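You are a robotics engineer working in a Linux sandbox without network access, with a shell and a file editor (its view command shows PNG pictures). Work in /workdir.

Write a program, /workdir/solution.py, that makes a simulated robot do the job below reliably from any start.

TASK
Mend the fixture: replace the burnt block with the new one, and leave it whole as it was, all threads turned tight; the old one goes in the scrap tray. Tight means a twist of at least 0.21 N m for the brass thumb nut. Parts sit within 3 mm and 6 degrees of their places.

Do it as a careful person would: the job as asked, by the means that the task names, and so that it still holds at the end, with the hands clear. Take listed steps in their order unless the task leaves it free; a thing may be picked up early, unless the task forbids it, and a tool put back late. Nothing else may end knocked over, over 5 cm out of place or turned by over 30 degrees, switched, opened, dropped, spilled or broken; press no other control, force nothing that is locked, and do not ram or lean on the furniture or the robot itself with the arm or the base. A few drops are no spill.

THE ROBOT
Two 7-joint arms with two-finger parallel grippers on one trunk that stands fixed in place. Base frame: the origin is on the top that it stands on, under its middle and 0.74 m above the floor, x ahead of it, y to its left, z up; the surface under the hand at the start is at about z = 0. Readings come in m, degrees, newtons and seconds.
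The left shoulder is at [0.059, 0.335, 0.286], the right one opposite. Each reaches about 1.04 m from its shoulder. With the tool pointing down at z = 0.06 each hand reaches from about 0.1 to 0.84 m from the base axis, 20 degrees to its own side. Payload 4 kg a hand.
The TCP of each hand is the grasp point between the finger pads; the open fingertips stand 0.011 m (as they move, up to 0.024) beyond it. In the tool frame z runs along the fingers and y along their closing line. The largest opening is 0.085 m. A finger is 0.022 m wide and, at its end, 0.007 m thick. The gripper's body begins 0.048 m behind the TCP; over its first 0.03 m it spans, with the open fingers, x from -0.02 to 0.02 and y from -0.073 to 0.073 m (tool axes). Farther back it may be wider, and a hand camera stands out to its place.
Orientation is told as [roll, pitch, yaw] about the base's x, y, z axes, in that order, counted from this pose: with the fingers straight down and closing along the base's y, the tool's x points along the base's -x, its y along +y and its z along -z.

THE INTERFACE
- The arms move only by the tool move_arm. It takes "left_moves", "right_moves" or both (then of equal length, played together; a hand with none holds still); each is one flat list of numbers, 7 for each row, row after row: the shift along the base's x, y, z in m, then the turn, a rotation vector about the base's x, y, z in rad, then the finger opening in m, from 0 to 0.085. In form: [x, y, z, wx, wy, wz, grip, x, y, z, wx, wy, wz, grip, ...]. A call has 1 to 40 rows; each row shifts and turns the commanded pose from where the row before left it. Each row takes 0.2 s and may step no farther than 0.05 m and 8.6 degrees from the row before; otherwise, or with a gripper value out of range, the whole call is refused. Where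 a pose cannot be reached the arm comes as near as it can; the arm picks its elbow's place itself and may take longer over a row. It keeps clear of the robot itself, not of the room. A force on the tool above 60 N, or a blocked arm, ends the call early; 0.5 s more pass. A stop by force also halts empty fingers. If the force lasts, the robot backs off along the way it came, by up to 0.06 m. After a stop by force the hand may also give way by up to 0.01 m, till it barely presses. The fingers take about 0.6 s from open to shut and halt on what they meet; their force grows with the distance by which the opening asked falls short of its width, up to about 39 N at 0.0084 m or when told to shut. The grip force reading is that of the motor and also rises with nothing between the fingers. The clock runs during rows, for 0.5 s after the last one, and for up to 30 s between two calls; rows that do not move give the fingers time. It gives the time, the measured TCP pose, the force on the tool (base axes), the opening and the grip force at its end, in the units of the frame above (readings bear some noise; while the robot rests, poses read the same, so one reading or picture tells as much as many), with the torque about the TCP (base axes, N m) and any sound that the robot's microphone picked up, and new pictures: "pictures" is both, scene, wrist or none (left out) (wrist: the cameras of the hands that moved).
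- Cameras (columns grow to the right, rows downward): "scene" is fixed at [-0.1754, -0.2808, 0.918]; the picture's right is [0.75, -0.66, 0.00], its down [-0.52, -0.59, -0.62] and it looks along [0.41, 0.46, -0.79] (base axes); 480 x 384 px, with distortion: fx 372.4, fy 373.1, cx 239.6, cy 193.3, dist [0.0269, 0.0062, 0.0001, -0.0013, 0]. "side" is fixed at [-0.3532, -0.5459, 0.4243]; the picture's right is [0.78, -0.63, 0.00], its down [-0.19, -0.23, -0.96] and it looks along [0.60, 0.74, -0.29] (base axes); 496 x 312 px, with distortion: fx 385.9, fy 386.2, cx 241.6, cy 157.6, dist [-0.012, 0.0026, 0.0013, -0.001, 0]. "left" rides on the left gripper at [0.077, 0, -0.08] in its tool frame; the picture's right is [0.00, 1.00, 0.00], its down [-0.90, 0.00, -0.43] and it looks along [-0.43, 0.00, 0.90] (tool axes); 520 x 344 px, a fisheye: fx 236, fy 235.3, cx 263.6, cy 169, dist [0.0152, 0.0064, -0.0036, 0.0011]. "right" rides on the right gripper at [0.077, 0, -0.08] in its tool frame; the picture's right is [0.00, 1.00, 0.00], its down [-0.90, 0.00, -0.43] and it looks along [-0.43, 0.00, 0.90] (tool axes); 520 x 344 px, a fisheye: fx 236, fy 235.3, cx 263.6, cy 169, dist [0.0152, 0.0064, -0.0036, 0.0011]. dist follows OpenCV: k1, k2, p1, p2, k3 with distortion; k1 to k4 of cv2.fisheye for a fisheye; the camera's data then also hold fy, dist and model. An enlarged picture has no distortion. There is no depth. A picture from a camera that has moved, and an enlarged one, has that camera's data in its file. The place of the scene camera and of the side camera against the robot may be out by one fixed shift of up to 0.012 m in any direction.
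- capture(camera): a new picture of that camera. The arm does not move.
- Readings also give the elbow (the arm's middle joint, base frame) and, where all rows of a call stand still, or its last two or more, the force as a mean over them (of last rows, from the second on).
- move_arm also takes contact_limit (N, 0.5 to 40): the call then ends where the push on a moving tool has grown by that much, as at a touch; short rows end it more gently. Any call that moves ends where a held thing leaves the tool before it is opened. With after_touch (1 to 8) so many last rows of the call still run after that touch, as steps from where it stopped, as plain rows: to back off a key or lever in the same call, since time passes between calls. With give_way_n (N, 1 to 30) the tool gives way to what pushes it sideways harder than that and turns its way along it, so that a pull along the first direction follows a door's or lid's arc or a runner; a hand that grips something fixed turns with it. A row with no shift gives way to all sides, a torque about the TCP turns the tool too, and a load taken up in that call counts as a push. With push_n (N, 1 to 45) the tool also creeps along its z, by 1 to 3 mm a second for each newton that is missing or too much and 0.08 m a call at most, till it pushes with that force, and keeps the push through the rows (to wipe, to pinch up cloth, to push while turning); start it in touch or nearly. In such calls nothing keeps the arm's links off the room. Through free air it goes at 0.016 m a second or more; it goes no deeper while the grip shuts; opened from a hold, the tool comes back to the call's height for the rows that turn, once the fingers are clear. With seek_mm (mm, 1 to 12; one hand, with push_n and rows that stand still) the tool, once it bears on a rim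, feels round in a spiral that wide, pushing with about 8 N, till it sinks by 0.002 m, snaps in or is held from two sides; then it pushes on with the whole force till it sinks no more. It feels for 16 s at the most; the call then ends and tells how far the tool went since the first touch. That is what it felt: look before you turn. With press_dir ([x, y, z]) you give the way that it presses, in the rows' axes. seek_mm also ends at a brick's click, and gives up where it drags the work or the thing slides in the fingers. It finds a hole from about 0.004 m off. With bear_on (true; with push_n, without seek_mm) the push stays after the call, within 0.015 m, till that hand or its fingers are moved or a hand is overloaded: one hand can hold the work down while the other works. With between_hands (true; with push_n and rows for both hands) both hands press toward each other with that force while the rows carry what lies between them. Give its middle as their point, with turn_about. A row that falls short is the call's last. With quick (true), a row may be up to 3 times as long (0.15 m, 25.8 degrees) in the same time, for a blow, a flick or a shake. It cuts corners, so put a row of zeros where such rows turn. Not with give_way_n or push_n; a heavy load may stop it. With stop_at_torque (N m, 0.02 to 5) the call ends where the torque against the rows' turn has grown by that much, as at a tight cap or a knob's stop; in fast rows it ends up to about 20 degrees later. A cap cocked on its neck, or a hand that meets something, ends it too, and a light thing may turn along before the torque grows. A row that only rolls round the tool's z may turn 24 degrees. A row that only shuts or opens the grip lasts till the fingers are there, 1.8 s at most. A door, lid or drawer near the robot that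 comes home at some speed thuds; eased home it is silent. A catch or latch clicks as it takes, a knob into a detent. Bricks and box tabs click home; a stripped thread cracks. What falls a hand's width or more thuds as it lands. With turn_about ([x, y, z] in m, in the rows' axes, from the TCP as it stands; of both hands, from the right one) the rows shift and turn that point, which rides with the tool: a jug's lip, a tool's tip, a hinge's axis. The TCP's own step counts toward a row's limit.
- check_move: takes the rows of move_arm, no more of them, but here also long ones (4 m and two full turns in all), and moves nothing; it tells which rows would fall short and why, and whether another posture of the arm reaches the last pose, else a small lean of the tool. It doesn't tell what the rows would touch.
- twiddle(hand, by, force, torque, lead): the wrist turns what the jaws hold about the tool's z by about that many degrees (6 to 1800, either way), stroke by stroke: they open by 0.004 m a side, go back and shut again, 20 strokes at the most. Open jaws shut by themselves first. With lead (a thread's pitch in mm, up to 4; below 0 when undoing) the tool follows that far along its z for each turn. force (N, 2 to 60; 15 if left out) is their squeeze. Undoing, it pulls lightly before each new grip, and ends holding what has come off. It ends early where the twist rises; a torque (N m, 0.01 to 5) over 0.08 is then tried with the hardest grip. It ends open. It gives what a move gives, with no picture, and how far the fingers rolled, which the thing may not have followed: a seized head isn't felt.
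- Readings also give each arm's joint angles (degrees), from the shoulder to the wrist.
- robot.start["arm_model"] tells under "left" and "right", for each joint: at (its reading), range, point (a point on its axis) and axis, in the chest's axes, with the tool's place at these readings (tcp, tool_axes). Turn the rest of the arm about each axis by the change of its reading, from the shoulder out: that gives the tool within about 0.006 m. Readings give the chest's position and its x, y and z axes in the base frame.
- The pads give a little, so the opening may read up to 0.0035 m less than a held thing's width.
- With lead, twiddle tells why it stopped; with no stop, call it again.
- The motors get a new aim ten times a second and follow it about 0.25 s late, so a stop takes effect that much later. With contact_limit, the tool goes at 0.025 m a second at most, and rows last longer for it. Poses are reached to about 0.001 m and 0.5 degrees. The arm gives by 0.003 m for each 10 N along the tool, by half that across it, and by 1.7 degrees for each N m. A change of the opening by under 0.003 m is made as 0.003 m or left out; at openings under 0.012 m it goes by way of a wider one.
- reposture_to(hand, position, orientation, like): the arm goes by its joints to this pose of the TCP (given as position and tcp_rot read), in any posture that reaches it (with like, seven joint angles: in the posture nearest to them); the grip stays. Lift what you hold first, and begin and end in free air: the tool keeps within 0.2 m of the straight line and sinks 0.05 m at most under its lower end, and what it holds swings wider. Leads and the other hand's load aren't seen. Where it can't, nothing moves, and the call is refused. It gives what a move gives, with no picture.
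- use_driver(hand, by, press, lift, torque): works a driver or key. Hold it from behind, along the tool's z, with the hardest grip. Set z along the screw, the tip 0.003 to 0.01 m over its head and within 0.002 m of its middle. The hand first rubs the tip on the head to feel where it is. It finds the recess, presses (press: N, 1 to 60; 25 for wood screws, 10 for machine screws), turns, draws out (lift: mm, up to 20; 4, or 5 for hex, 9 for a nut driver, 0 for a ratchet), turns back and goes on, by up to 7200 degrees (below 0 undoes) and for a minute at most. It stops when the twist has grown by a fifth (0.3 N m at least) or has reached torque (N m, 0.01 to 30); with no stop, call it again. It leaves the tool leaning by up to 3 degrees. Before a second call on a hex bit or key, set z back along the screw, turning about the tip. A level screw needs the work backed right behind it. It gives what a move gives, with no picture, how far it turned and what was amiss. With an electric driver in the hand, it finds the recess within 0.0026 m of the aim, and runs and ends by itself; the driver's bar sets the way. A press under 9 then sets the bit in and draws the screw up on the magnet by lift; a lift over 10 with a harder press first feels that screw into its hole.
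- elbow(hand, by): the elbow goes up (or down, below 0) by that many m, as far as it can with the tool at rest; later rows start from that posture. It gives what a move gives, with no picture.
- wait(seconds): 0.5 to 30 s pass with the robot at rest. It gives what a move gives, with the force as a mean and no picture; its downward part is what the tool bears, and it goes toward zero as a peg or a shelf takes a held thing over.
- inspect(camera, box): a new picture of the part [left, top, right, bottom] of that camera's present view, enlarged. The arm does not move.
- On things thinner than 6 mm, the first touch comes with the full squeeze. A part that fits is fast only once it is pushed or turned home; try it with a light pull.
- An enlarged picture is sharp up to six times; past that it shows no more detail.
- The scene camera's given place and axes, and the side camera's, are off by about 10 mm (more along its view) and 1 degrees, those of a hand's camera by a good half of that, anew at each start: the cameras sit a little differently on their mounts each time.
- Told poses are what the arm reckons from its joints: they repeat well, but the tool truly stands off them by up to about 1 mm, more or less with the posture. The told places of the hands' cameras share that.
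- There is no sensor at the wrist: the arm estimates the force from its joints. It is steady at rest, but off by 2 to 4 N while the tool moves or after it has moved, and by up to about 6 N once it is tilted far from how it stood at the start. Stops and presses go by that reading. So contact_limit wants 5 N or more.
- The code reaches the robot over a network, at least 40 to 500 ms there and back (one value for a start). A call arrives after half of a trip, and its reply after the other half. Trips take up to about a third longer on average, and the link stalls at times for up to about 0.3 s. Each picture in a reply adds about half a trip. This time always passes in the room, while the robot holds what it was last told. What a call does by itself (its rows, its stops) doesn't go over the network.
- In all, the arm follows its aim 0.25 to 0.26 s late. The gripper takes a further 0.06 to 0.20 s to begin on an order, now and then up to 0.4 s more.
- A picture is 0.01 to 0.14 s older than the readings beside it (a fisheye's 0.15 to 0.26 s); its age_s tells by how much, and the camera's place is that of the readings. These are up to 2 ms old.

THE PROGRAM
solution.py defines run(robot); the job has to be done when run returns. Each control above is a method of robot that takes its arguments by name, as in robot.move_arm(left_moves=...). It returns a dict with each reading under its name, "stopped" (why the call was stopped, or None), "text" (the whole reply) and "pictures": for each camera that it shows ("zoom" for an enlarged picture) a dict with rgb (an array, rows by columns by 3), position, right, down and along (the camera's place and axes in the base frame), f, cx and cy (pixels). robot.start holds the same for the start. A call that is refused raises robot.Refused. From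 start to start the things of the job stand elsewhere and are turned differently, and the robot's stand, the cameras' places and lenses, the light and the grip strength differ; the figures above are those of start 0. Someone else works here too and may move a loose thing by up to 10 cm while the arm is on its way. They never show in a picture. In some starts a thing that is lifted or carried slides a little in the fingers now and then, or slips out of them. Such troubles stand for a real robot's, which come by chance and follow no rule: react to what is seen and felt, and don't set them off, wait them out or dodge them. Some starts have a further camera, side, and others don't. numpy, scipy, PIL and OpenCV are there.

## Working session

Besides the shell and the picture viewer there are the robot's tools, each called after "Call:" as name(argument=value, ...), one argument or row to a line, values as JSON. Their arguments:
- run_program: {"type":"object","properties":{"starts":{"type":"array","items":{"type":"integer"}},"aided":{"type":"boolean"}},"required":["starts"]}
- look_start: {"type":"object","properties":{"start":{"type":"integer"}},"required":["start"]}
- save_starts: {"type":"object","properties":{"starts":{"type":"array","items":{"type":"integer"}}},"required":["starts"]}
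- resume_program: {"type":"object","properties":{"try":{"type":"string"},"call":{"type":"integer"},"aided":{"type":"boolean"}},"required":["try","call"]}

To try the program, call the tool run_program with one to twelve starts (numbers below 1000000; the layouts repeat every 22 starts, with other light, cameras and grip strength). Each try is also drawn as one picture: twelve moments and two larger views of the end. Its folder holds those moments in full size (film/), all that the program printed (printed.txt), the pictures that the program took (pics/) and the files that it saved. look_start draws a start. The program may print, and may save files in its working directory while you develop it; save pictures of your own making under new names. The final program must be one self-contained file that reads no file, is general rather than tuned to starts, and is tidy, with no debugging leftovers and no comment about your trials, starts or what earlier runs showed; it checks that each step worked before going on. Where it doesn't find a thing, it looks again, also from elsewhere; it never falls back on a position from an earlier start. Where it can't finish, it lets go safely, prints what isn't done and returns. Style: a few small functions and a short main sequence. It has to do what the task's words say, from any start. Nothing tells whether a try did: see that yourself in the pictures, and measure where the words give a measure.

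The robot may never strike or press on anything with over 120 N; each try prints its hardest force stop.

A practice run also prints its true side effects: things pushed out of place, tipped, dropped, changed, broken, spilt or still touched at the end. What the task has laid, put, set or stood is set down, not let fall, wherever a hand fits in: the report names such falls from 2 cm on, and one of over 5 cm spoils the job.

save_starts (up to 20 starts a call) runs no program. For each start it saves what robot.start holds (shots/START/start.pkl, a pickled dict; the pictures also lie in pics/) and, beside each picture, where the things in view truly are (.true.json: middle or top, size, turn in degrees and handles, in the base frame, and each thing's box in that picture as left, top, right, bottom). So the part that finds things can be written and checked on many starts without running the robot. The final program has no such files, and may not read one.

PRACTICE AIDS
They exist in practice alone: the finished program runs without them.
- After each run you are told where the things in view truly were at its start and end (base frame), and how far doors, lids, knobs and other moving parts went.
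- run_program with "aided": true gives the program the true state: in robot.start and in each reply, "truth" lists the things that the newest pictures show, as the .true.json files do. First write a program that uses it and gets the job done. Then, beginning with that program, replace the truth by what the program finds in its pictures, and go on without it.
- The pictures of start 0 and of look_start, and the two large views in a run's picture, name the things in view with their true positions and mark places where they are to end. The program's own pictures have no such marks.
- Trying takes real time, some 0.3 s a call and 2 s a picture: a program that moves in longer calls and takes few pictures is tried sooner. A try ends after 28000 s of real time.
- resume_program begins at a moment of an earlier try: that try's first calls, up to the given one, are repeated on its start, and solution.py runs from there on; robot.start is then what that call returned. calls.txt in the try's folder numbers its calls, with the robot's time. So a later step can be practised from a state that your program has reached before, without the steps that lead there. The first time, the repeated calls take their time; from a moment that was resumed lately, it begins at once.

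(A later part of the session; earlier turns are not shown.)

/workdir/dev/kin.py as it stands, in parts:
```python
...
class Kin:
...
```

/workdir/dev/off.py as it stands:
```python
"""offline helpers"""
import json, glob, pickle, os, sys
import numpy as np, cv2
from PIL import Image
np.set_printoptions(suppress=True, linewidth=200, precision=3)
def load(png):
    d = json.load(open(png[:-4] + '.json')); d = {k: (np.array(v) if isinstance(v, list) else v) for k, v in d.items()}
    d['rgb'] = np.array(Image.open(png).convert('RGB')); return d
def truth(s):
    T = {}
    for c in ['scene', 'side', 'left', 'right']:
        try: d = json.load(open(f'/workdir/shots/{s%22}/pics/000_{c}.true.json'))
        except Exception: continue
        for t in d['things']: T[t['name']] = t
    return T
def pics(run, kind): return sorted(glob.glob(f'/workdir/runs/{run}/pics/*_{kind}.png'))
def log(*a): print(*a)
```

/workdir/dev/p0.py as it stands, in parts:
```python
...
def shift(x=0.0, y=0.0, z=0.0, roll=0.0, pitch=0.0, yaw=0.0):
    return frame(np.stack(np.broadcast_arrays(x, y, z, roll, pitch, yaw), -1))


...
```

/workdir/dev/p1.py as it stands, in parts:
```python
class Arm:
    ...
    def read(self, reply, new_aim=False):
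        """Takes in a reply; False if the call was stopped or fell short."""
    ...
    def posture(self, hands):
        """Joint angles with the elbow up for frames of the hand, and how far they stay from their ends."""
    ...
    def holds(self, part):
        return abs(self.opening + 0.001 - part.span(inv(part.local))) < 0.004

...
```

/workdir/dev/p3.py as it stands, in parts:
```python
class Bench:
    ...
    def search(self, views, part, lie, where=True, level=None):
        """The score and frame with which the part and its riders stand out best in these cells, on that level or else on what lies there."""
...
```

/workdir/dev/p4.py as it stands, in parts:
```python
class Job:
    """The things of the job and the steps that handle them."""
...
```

```bash
cd /workdir; for r in 036_start214 036_start215 028_start76 036_start227 036_start217; do echo $r; grep -B7 "left the tool" runs/$r/log.txt | grep -E "^   [lr] |^--" | cut -c1-150; done; echo; grep -H -E "^fit put 1 " runs/0{25,28,36,35}*/log.txt | python3 -c "
import sys,re
n=0
for l in sys.stdin:
    m=re.search(r'e \[([^\]]*)\].*by \[([^\]]*)\] seen (\S+)',l)
    if not m: continue
    e=list(map(float,m.group(1).split())); b=list(map(float,m.group(2).split())); n+=1
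    if abs(e[2]+b[2])>1.8: print(l.split('/')[1],l.split(':',1)[1].strip()[10:])
print(n)"
```

```text
036_start214
   r 382 904.8 [291.7 150.2  41.1] [  -0.3    0.1 -105. ] F [-0.2  0.5 -0.3] T -0.08 o 66.2 0.0 q [63 47 -2 87  2 45 10] 
   r 384 906.9 [291.3 150.1  22.4] [  -0.3    0.1 -105. ] F [-0.6  0.6 -1.7] T 0.04 o 66.2 0.1 q [63 49 -2 88  2 43 10] 
   r 385 908.1 [291.4 150.2  22.7] [  -0.3    0.1 -105. ] F [-0.6  0.7 -1.6] T 0.03 o 66.2 0.2 q [63 49 -2 88  2 43 10] 
   r 386 909.3 [291.8 149.9  22.5] [   0.     0.  -105.4] F [-1.1  0.8 -0.9] T -0.12 o 66.2 0.1 q [63 49 -2 88  2 43  9] 
   r 387 911.2 [291.7 149.9  22.6] [   0.1    0.  -105.4] F [-1.3  0.4 -0.4] T -0.11 o 52.2 43.6 q [63 49 -2 88  2 43  9] 
   r 388 912.6 [291.9 150.   34.3] [   0.     0.1 -105.4] F [ 0.   1.2 -1.9] T -0.07 o 52.2 43.7 q [63 48 -2 88  2 44  9] 
   r 389 915.0 [283.1 148.1 100.6] [   0.1    0.1 -106.5] F [-0.9  0.6 -1.4] T -0.15 o 41.1 0.2 q [64 41 -2 86  2 52  7] stopped in row 5 (right hand)
--
   r 430 995.6 [291.8 151.1  22.1] [  -0.4    0.  -105.9] F [-0.2  0.6 -0.3] T 0.04 o 65.9 0.0 q [63 49 -2 88  1 43  9] 
   r 431 996.9 [291.6 151.2  22.4] [  -0.4    0.1 -105.9] F [-0.1  0.6 -0.4] T 0.04 o 65.9 0.1 q [63 49 -2 88  1 43  9] 
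   r 432 998.2 [291.5 151.2  22.4] [   0.1    0.  -105.9] F [-0.5 -0.1 -1.5] T 0.05 o 65.9 0.0 q [64 49 -1 88  1 43  9] 
   r 433 999.4 [291.  149.8  22.5] [   0.1    0.  -105.9] F [-1.3 -0.2 -2.8] T 0.06 o 65.9 0.0 q [64 49 -1 88  1 43  9] 
   r 434 1001.1 [291.  149.7  22.8] [   0.1    0.  -105.4] F [-1.8  0.5 -2.4] T -0.01 o 52.2 43.3 q [64 49 -1 88  2 43  9] 
   r 435 1002.4 [291.3 150.5  34.8] [   0.1    0.  -105.4] F [-0.7  0.3 -1.9] T -0.13 o 52.2 43.3 q [63 48 -1 87  2 45  9] 
   r 436 1005.3 [270.2 217.8 116.6] [   0.1    0.  -103.1] F [ 0.6  0.6 -1.4] T -0.03 o 41.1 0.0 q [68 47 -2 70  2 62  7] stopped in row 7 (right hand
036_start215
   r 286 746.4 [215.3 127.9 117.5] [   0.1   -0.2 -109. ] F [-0.6  0.4 -1.1] T -0.13 o 66.4 0.1 q [66 36 -8 94  6 50 -6] 
   r 287 747.6 [215.3 128.  118. ] [   0.1   -0.2 -109. ] F [-0.5  0.5 -1.1] T -0.11 o 66.4 0.1 q [66 36 -8 94  6 50 -6] 
   r 288 749.1 [215.3 128.3  99.2] [   0.1   -0.2 -109. ] F [-0.5  0.2 -0.6] T -0.3 o 66.4 0.2 q [66 38 -8 95  7 48 -6] 
   r 289 750.4 [215.5 128.2 100. ] [   0.1   -0.2 -109. ] F [-0.4  0.2 -0.6] T -0.29 o 66.4 0.0 q [66 38 -8 95  7 48 -6] 
   r 290 752.3 [216.  128.  100.2] [  -0.3   -0.1 -108.9] F [1.2 0.5 0.3] T -0.36 o 52.0 42.2 q [65 38 -8 95  7 48 -6] 
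   r 291 756.2 [215.4 128.5 175.8] [  -0.1    0.  -108.9] F [-0.2  0.2 -2. ] T -0.34 o 52.0 42.4 q [ 65  31 -10  90   6  59  -5] 
   r 292 759.3 [239.6 139.1 181.4] [  -0.2    0.1 -124.3] F [ 0.   0.6 -1.7] T -0.22 o 52.0 42.1 q [ 65  33  -6  86   3  61 -16] 
   r 293 761.5 [122. 148. 166.] [   0.1    0.1 -122.9] F [-0.3 -1.2 -1. ] T -0.15 o 44.0 0.0 q [ 78  32  -7  92   5  57 -29] stopped in row 6 (right h
028_start76
   r 926 1536.8 [179.2 -14.7 205.5] [ 0.3 -0.1 -4.4] F [ 1.2 -0.7  0.8] T 0.13 o 33.9 0.1 q [ 59  12 -12 114   3  54 103] 
   r 928 1539.0 [179.2 -14.5 151.9] [ 0.   0.  -4.5] F [-0.8 -0.9  0.5] T 0.07 o 33.9 0.0 q [ 59  17 -12 119   5  44 101] 
   r 929 1541.3 [179.3 -14.9 115.5] [ 0.   0.  -4.5] F [-1.1 -0.3  0.2] T 0.05 o 33.9 0.0 q [ 62  22  -9 122   6  36 101] 
   r 930 1542.6 [179.3 -14.9 115.8] [ 0.   0.  -4.5] F [-0.9 -0.3  0.2] T 0.04 o 33.9 0.1 q [ 62  22  -9 122   6  36 101] 
   r 931 1544.6 [179.3 -14.3 116.1] [ 0.   0.  -4.5] F [-0.1  0.8  0.3] T 0.02 o 18.5 42.5 q [ 62  22  -9 122   6  36 101] 
   r 932 1548.3 [179.2 -14.5 184.5] [ 0.1  0.  -4.5] F [-1.7  0.  -1. ] T 0.11 o 18.5 42.6 q [ 60  14 -11 116   4  50 103] 
   r 933 1551.2 [209.8 144.5 125.1] [-0.1 -0.2 20.9] F [ 1.5 -1.   0.8] T 0.08 o 10.1 0.1 q [ 63  37 -15  91  11  53 119] stopped in row 9 (right hand
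--
   r 1074 1819.2 [ 209.6 -466.6   43.1] [ -0.3 -15.  135.4] F [0.  0.1 2.3] T 0.24 o 66.5 0.0 q [-44  30   0 137  -1  28   0] 
   r 1076 1821.6 [ 209.3 -466.4   23.7] [ -0.3 -15.  135.4] F [ 0.5 -0.4  2.9] T 0.19 o 66.5 0.1 q [-44  34   0 137  -1  23   0] 
   r 1077 1822.8 [ 209.3 -466.5   24. ] [ -0.3 -15.  135.4] F [ 0.3 -0.3  2.7] T 0.19 o 66.5 0.0 q [-44  34   0 137  -1  23   0] 
   r 1078 1824.9 [ 209.3 -466.4   24.2] [ -0.2 -15.  135.4] F [ 0.5 -0.3  1.5] T 0.17 o 52.2 42.4 q [-44  34   0 138  -1  23   0] 
   r 1079 1826.3 [ 209.2 -466.3   36.2] [ -0.2 -14.9 135.4] F [ 0.2  0.5 -0.7] T 0.24 o 52.2 42.5 q [-44  32   0 137  -1  26   0] 
   r 1080 1828.6 [ 208.1 -452.1  103.8] [ -0.1 -14.8 144.9] F [-0.6 -0.5  0.3] T 0.12 o 41.3 0.1 q [-40  18  -2 136   2  41   2] stopped in row 4 (rig
036_start227
   l 280 685.0 [ 275.6 -148.3   60.4] [  -0.1   -0.1 -150.2] F [-0.7 -1.1  1.9] T 0.3 o 49.3 0.1 q [ 66  45   1  89  -1  47 -94] 
   l 281 686.0 [ 275.6 -148.3   60.9] [   0.    -0.1 -150.2] F [-0.8 -1.3  1.8] T 0.32 o 49.3 0.1 q [ 66  45   1  89  -1  47 -94] 
   l 283 688.0 [ 275.3 -147.9   29.6] [  -0.1   -0.1 -150.2] F [1.5 1.2 1.8] T 0.2 o 49.3 0.0 q [ 66  48   1  90  -2  43 -94] 
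   l 284 689.0 [ 275.3 -148.    29.9] [   0.    -0.1 -150.2] F [1.7 1.2 1.9] T 0.21 o 49.3 0.1 q [ 66  48   1  90  -2  43 -94] 
   l 285 690.1 [ 275.5 -148.2   30. ] [   0.    -0.1 -150.2] F [2.1 0.2 1.7] T 0.22 o 35.6 31.3 q [ 66  48   1  90  -2  43 -94] 
   l 286 691.2 [ 275.2 -147.5   41.7] [   0.     0.  -150.2] F [ 1.3  1.9 -2. ] T -0.07 o 35.6 30.6 q [ 66  46   1  89  -2  44 -94] 
   l 287 693.1 [ 285.5 -163.6  112.5] [   0.     0.  -150.2] F [-1.   0.7 -0.2] T -0.01 o 26.0 0.1 q [ 66  42   2  82  -2  56 -94] stopped in row 4 (l
036_start217
   r 199 518.8 [204.5  95.2 159.8] [-0.3 -0.1 28.4] F [ 0.2 -0.8  0.2] T -0.15 o 40.5 0.1 q [ 46  34 -38  98  24  57 115] 
   r 200 526.2 [205.6  95.7 158.3] [ -0.2  -0.2 113.6] F [0.4 0.4 0.5] T -0.08 o 40.5 0.0 q [  93   30   32  100  -19   55 -120] 
   r 201 527.5 [203.   95.5 159.4] [  0.4  -0.2 113.7] F [-2.3 -1.5 -0.1] T 0.05 o 26.1 17.0 q [  93   30   32  100  -19   56 -119] 
   r 202 534.9 [204.5  95.4 159.6] [-0.2 -0.2 28.7] F [-1.7 -3.   1.1] T -0.14 o 26.1 17.2 q [ 46  34 -40  98  25  57 115] 
   r 203 536.2 [204.9  95.3 179.2] [-0.2 -0.4 28.5] F [ 1.7 -0.3 -0.9] T -0.21 o 26.1 17.1 q [ 45  32 -40  96  24  60 115] 
   r 204 538.5 [212.  132.5 189.2] [-0.1 -0.1 35.3] F [ 0.8 -1.4 -0.4] T -0.27 o 22.5 0.1 q [ 48  36 -40  88  25  65 123] stopped in row 7 (right hand

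025_start22 nest plate [152  79  37] lean 0 e [ 0.6 -0.5  1. ] yaw -0.4 tilt 1 by [ 0.   0.  -0.3] seen 0.65
025_start22 nest plate [221 249 167] lean 0 e [-0.6  0.1 -0.7] yaw 0.1 tilt 0 by [ 0.   0.  -0.3] seen 0.62
025_start25 press bar [222 815  67] lean 0 e [-1.5  0.8 -1.6] yaw 0.2 tilt 0 by [ 0.   0.  -1.5] seen 0.28
025_start25 nest plate [ 47 622  41] lean 0 e [ 0.1  1.3 -0.1] yaw -0.1 tilt 1 by [ 0.   0.  -0.4] seen 0.93
025_start26 nest plate [ 65 657  42] lean 0 e [-0.1  0.   0.2] yaw 0.1 tilt 0 by [0.  0.  0.5] seen 0.98
025_start26 nest plate [200 577 169] lean 0 e [ 0.6 -0.4 -0.7] yaw 0.5 tilt 0 by [0.  0.  1.4] seen 0.27
025_start27 nest plate [117  97  41] lean 0 e [ 0.1  0.1 -0.2] yaw 0.2 tilt 1 by [0.  0.  0.1] seen 0.22
025_start27 nest plate [244  40 167] lean 0 e [-0.6  0.5  0.4] yaw 0.3 tilt 1 by [ 0.   0.  -0.1] seen 0.83
025_start28 nest plate [ 65 168  47] lean 0 e [ 0.2  0.4 -0.8] yaw 0.0 tilt 1 by [0.  0.  0.3] seen 0.72
025_start28 nest plate [187  57 167] lean 0 e [0.8 0.7 0.4] yaw -0.1 tilt 0 by [ 0.   0.  -0.7] seen 0.76
025_start29 nest plate [117 -94  66] lean 0 e [0.6 1.5 0.3] yaw 0.0 tilt 1 by [0.  0.  0.2] seen 0.27
025_start29 nest plate [255  45 178] lean 0 e [0.3 0.4 0.2] yaw 0.4 tilt 0 by [ 0.  0. -1.] seen 0.93
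025_start29 press bar [255  29 182] lean 0 e [0.6 2.8 2.4] yaw 0.2 tilt 1 by [0.  0.  0.2] seen 0.51
025_start32 nest plate [  82 -165   70] lean 0 e [ 0.3 -1.2 -0.1] yaw 0.2 tilt 1 by [ 0.   0.  -0.2] seen 0.77
025_start32 nest plate [202 -84 167] lean 0 e [ 0.6 -0.8 -0. ] yaw 0.3 tilt 0 by [ 0.   0.  -0.1] seen 0.79
025_start32 press bar [ 222 -322   47] lean 0 e [ 1.6 -0.8 -0.3] yaw 0.3 tilt 0 by [0.  0.  3.9] seen 0.21
025_start32 press bar [ 222 -323   48] lean 0 e [ 0.9 -0.4 -0.8] yaw 0.3 tilt 0 by [0.  0.  4.5] seen 0.36
025_start33 nest plate [  30 -130   39] lean 0 e [-0.4 -1.1 -0.1] yaw -0.2 tilt 1 by [ 0.   0.  -0.3] seen 0.77
025_start33 nest plate [ 192 -125  169] lean 0 e [-0.4 -0.7 -1.9] yaw 0.2 tilt 0 by [0.  0.  2.2] seen 0.52
025_start36 nest plate [135 -25  68] lean 0 e [-1.3  1.1  1.8] yaw 0.1 tilt 1 by [ 0.   0.  -1.4] seen 0.58
025_start36 nest plate [253  59 165] lean 0 e [-0.6  0.9  1.3] yaw -0.1 tilt 0 by [ 0.   0.  -2.1] seen 0.72
025_start40 nest plate [ 47 745  38] lean 0 e [-0.2 -1.5  0.7] yaw 0.3 tilt 1 by [ 0.   0.  -0.6] seen 0.59
025_start40 nest plate [150 589 167] lean 0 e [0.1 0.1 0. ] yaw -0.2 tilt 0 by [ 0.   0.  -0.3] seen 0.44
028_start48 press bar [310 727  67] lean 0 e [-0.2  0.6 -0.7] yaw -0.1 tilt 0 by [ 0.   0.  -1.9] seen 0.42
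028_start48 nest plate [ 65 640  41] lean 0 e [-0.7 -0.8  0.2] yaw -0.2 tilt 1 by [ 0.   0.  -0.7] seen 0.25
028_start48 burnt block [218 285 104] lean 0 e [ 0.1  0.8 -1.6] yaw 0.3 tilt 3 by [ 0.   0.  -5.4] seen 0.57
028_start48 nest plate [201 577 168] lean 0 e [-1.1 -0.2 -0.6] yaw 0.0 tilt 0 by [0.  0.  0.2] seen 0.61
028_start50 new block [222 238  79] lean 0 e [-0.2 -0.7  1.6] yaw -0.1 tilt 1 by [ 0.   0.  -5.8] seen 0.61
028_start50 spacer [292  80  88] lean 0 e [ 1.7  0.3 -0.9] tilt 0 by [0.  0.  3.4] seen 0.4
028_start50 nest plate [ 47 167  52] lean 0 e [ 0.6 -0.3  0.2] yaw -0.6 tilt 1 by [0.  0.  0.4] seen 0.47
028_start50 nest plate [187  58 166] lean 0 e [0.6 0.1 1. ] yaw -0.5 tilt 0 by [ 0.   0.  -0.9] seen 0.34
028_start52 nest plate [117  97  70] lean 0 e [-0.1  1.   0.1] yaw -0.1 tilt 1 by [0. 0. 0.] seen 0.97
028_start52 nest plate [235 -35 178] lean 0 e [-0.7  0.6  0. ] yaw -0.5 tilt 0 by [ 0.   0.  -0.5] seen 0.87
028_start56 nest plate [ 65 150  42] lean 0 e [-0.2  0.5 -0. ] yaw -0.2 tilt 1 by [0.  0.  0.8] seen 0.61
028_start56 nest plate [196 113 167] lean 0 e [-0.2  0.1 -1. ] yaw -0.6 tilt 0 by [ 0.   0.  -0.1] seen 0.81
028_start57 nest plate [ 82 115  41] lean 0 e [0.2 0.1 0. ] yaw 0.1 tilt 0 by [ 0.   0.  -0.1] seen 0.6
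028_start57 nest plate [222 122 166] lean 0 e [-0.5 -0.8  0.5] yaw -0.5 tilt 0 by [ 0.   0.  -0.6] seen 0.97
028_start59 nest plate [275 237  41] lean 0 e [-0.  -0.2 -0.4] yaw 0.0 tilt 1 by [0.  0.  0.7] seen 0.95
028_start59 nest plate [173 144 167] lean 0 e [ 0.2 -0.9  0.3] yaw -0.1 tilt 0 by [ 0.   0.  -0.8] seen 0.9
028_start60 nest plate [293 150  44] lean 0 e [ 0.4  0.4 -1.8] yaw -0.1 tilt 1 by [0.  0.  2.4] seen 0.52
028_start60 nest plate [156 145 168] lean 0 e [-0.1  0.1 -2.1] yaw 0.2 tilt 0 by [0.  0.  1.5] seen 0.53
028_start61 nest plate [ 83 150  41] lean 0 e [ 0.3 -0.7  0.3] yaw -0.0 tilt 1 by [ 0.   0.  -0.2] seen 0.46
028_start61 nest plate [215 129 167] lean 0 e [-0.5 -0.2 -0. ] yaw -0.3 tilt 0 by [0.  0.  0.6] seen 0.65
028_start62 press bar [258 745  39] lean 0 e [-1.7 -0.2  0.1] yaw 0.1 tilt 0 by [ 0.   0.  -5.9] seen 0.22
028_start62 nest plate [ 47 745  38] lean 0 e [-0.7 -0.7  2.3] yaw -0.1 tilt 1 by [ 0.   0.  -1.5] seen 0.54
028_start62 burnt block [183 123  91] lean 0 e [-0.2  0.4  0.9] yaw 0.4 tilt 0 by [ 0.   0.  -3.3] seen 0.76
028_start62 nest plate [151 590 168] lean 0 e [ 0.3 -0.1  0.3] yaw 0.4 tilt 0 by [0. 0. 0.] seen 0.79
028_start62 press bar [151 591 164] lean 0 e [-0.6 -0.5  2.6] yaw -0.4 tilt 0 by [ 0.   0.  -7.5] seen 0.38
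028_start63 nest plate [ 83 168  67] lean 0 e [-0.5 -0.6 -0.5] yaw -0.1 tilt 1 by [0.  0.  0.7] seen 0.35
028_start63 nest plate [169  30 166] lean 0 e [-0.   0.1  1.8] yaw 0.1 tilt 0 by [ 0.   0.  -1.3] seen 0.46
028_start76 new block [170 255  53] lean 0 e [ 2.  -0.5 -1.1] yaw -0.2 tilt 0 by [ 0.   0.  -3.4] seen 0.71
028_start76 nest plate [ 205 -463   63] lean 0 e [-0.7 -1.5  0. ] yaw 0.0 tilt 0 by [ 0.   0.  -3.3] seen 0.76
028_start76 nest plate [202 -86 181] lean 0 e [ 1.  -1.5 -7.1] yaw 2.4 tilt 9 by [0.  0.  6.3] seen 0.09
028_start76 nest plate [ 205 -463   65] lean 0 e [-1.6 -0.3 -1.9] yaw 0.3 tilt 5 by [0.  0.  2.6] seen 0.41
028_start76 nest plate [202 -86 167] lean 0 e [ 1.5 -0.6 -1. ] yaw -0.7 tilt 0 by [0.  0.  0.4] seen 0.29
036_start212 nest plate [135 -43  77] lean 0 e [-0.1 -0.2  0.1] yaw 0.0 tilt 0 by [ 0.   0.  -0.6] seen 0.97
036_start212 nest plate [253  59 167] lean 0 e [-0.6  0.7 -0.4] yaw -0.6 tilt 0 by [0.  0.  0.2] seen 0.61
036_start213 nest plate [275 237  77] lean 0 e [-0.1 -0.4 -0.7] yaw -0.1 tilt 1 by [0.  0.  0.7] seen 0.65
036_start213 nest plate [174 143 166] lean 0 e [-0.1 -0.5  0.1] yaw -0.6 tilt 1 by [ 0.  0. -1.] seen 0.45
036_start214 nest plate [293 150  76] lean 0 e [-0.7  0.4  0. ] yaw -0.4 tilt 1 by [0. 0. 0.] seen 0.24
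036_start214 nest plate [155 146 174] lean 0 e [0.  0.1 0.5] yaw 0.3 tilt 4 by [ 0.   0.  -4.5] seen 0.23
036_start214 thumb nut [147  70 172] lean 0 e [ 0.2  0.6 -0.1] tilt 2 by [ 0.   0.  -7.8] seen 0.91
036_start216 nest plate [ 65 745  96] lean 0 e [-0.2  0.2 -0.2] yaw -0.1 tilt 1 by [ 0.   0.  -0.1] seen 0.84
036_start216 nest plate [150 588 166] lean 0 e [1.1 0.8 0.8] yaw -0.4 tilt 0 by [ 0.   0.  -0.8] seen 0.75
036_start217 nest plate [ 82 168  34] lean 0 e [ 0.8  0.2 -0.4] yaw 0.1 tilt 1 by [0.  0.  0.4] seen 0.43
036_start217 nest plate [168  28 175] lean 0 e [-0.   0.8 -0.1] yaw -0.0 tilt 0 by [ 0.   0.  -0.5] seen 0.65
036_start217 thumb nut [204  94 165] lean 0 e [-0.3 -0.4 -0.3] tilt 0 by [ 0.  0. -4.] seen 0.78
036_start218 nest plate [ 47 167  76] lean 0 e [-1.3  0.6 -0.3] yaw 0.1 tilt 1 by [0.  0.  0.7] seen 0.67
036_start218 nest plate [162  75 167] lean 0 e [-0.5  1.7  0.4] yaw -0.3 tilt 0 by [ 0.   0.  -0.6] seen 0.78
036_start219 nest plate [134  45  78] lean 0 e [ 0.6 -0.1  0.4] yaw -0.2 tilt 1 by [ 0.   0.  -0.1] seen 0.91
036_start219 nest plate [273 134 177] lean 0 e [-0.1  0.2  0.7] yaw 0.3 tilt 0 by [ 0.  0. -1.] seen 0.77
036_start220 nest plate [152  79  98] lean 0 e [0.1 0.5 0.3] yaw -0.1 tilt 0 by [ 0.   0.  -1.2] seen 0.82
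036_start220 nest plate [220 249 166] lean 0 e [0.5 0.9 1.1] yaw 0.4 tilt 0 by [ 0.   0.  -1.6] seen 0.93
036_start221 nest plate [205 325  56] lean 0 e [ 0.6 -2.2 -2.8] yaw -0.2 tilt 0 by [0.  0.  1.1] seen 0.43
036_start221 nest plate [210 -42 167] lean 0 e [ 0.5 -1.4  0.5] yaw -0.4 tilt 1 by [ 0.   0.  -0.9] seen 0.38
036_start221 spacer [ 216 -117  189] lean 0 e [ 0.7 -1.  -0.4] tilt 0 by [0.  0.  2.2] seen 0.44
036_start221 thumb nut [  0 183  40] lean 105 e [-2.9 -1.  -4.1] tilt 36 by [ 0.   0.  -1.1] seen 0.68
036_start227 press bar [ 275 -147   93] lean 0 e [-1.1 -0.5 -0.5] yaw 0.0 tilt 0 by [ 0.   0.  -3.1] seen 0.47
036_start227 spacer [  47 -113   63] lean 0 e [ 0.2 -0.  -0.7] tilt 0 by [0.  0.  2.7] seen 0.36
036_start227 nest plate [118 -78  77] lean 0 e [ 0.3 -1.   0.8] yaw -0.3 tilt 1 by [ 0.  0. -0.] seen 0.4
036_start227 nest plate [257  46 166] lean 1 e [ 0.3 -0.4  0. ] yaw -0.5 tilt 0 by [ 0.   0.  -0.1] seen 0.69
036_start230 nest plate [ 205 -287   99] lean 0 e [-0.8  1.3 -0.4] yaw 0.2 tilt 1 by [0.  0.  0.7] seen 0.7
036_start230 nest plate [202 -87 165] lean 0 e [ 0.1 -0.1  0.5] yaw 0.5 tilt 0 by [ 0.   0.  -1.1] seen 0.98
035_start205 nest plate [118 -78  47] lean 0 e [ 0.3 -0.1  1.4] yaw 0.1 tilt 0 by [ 0.   0.  -0.9] seen 0.72
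035_start205 nest plate [255  45 166] lean 0 e [-0.5 -0.5 -0.1] yaw -0.3 tilt 0 by [ 0.   0.  -0.3] seen 0.63
518
```

```bash
cd /workdir/dev; cat > ho.py <<'E'
import sys,types; sys.path.insert(0,'/workdir/dev')
from off import *
from kin import Kin
for f in ('p0','p1','p2','p3','p4'): exec(compile(open(f'/workdir/dev/{f}.py').read(),f,'exec'))
st=pickle.load(open('/workdir/shots/0/start.pkl','rb'))
job=Job(types.SimpleNamespace(start=st)); arm,helper=job.arms; part=job.plate
print(arm.links, Kin(st,'left').lim*57.3)
for x0,y0,z0,tilt in [(0.19,0,0.42,45),(0.2,0,0.36,45),(0.2,0.05,0.36,35),(0.2,0.05,0.33,30),(0.22,0.05,0.33,35)]:
    at=shift(x0,-arm.sense*y0,z0,roll=arm.sense*np.radians(tilt))@shift(yaw=arm.sense*np.pi/2)
    print(x0,y0,z0,tilt,'x axis',at[:3,0].round(2))
    for t in part.turns:
        h=at@t@part.holds[0]; q,m=arm.posture(h); print('  A cam toward B' if (h[:3,0]@at[:3,0])<0 else '  A cam away',np.degrees(q).round(),m.round(2))
    for y in (0,np.pi):
        h=at@shift(0.078,pitch=np.pi/2)@shift(yaw=y); q,m=helper.posture(h); print('  B',y and 1,np.degrees(q).round(),m.round(2),np.degrees(helper.posture(h@shift(z=0.06))[0]).round())
E
python3 ho.py
```

```text
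[0.421 0.314 0.31 ] [[-175.013  175.013]
 [-126.009  126.009]
 [-175.013  175.013]
 [   2.     145.011]
 [-175.013  175.013]
 [-117.009  117.009]
 [-175.013  175.013]]
0.19 0 0.42 45 x axis [ 0.   -0.71  0.71]
  A cam away [  37.  -21.   -0.  116.  -40.   61. -114.] 0.2
  A cam toward B [ 37. -21.  -0. 116. -40.  61.  66.] 0.9
  B 0 [ 23. -24.  -0. 110. -42.  77.  70.] 0.7 [  6. -25.  -0. 102. -45.  95.  77.]
  B 1 [  23.  -24.   -0.  110.  -42.   77. -110.] 0.25 [   6.  -25.   -0.  102.  -45.   95. -103.]
0.2 0 0.36 45 x axis [ 0.   -0.71  0.71]
  A cam away [  35.  -18.   -0.  126.  -46.   53. -102.] 0.22
  A cam toward B [ 35. -18.  -0. 126. -46.  53.  78.] 0.68
  B 0 [ 22. -23.  -0. 120. -45.  69.  80.] 0.82 [  6. -24.  -0. 113. -45.  87.  85.]
  B 1 [  22.  -23.   -0.  120.  -45.   69. -100.] 0.28 [  6. -24.  -0. 113. -45.  87. -95.]
0.2 0.05 0.36 35 x axis [ 0.   -0.82  0.57]
  A cam away [  33.  -20.   -0.  120.  -32.   63. -113.] 0.29
  A cam toward B [ 33. -20.  -0. 120. -32.  63.  67.] 0.88
  B 0 [ 24. -20.  -0. 129. -60.  60.  92.] 0.56 [  5. -24.  -0. 124. -56.  80.  95.]
  B 1 [ 24. -20.  -0. 129. -60.  60. -88.] 0.23 [  5. -24.  -0. 124. -56.  80. -85.]
0.2 0.05 0.33 30 x axis [ 0.   -0.87  0.5 ]
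  A cam away [  40.  -17.   -0.  121.  -27.   59. -119.] 0.29
  A cam toward B [ 40. -17.  -0. 121. -27.  59.  61.] 0.84
  B 0 [ 18. -17.  -0. 139. -71.  61. 112.] 0.22 [ -3. -21.  -0. 134. -61.  81. 112.]
  B 1 [ 18. -17.  -0. 139. -71.  61. -68.] 0.22 [ -3. -21.  -0. 134. -61.  81. -68.]
0.22 0.05 0.33 35 x axis [ 0.   -0.82  0.57]
  A cam away [  30.  -16.   -0.  123.  -35.   59. -105.] 0.34
  A cam toward B [ 30. -16.  -0. 123. -35.  59.  75.] 0.76
  B 0 [ 21. -15.  -0. 132. -64.  58. 102.] 0.46 [  5. -19.  -0. 127. -57.  76. 102.]
  B 1 [ 21. -15.  -0. 132. -64.  58. -78.] 0.28 [  5. -19.  -0. 127. -57.  76. -78.]
```

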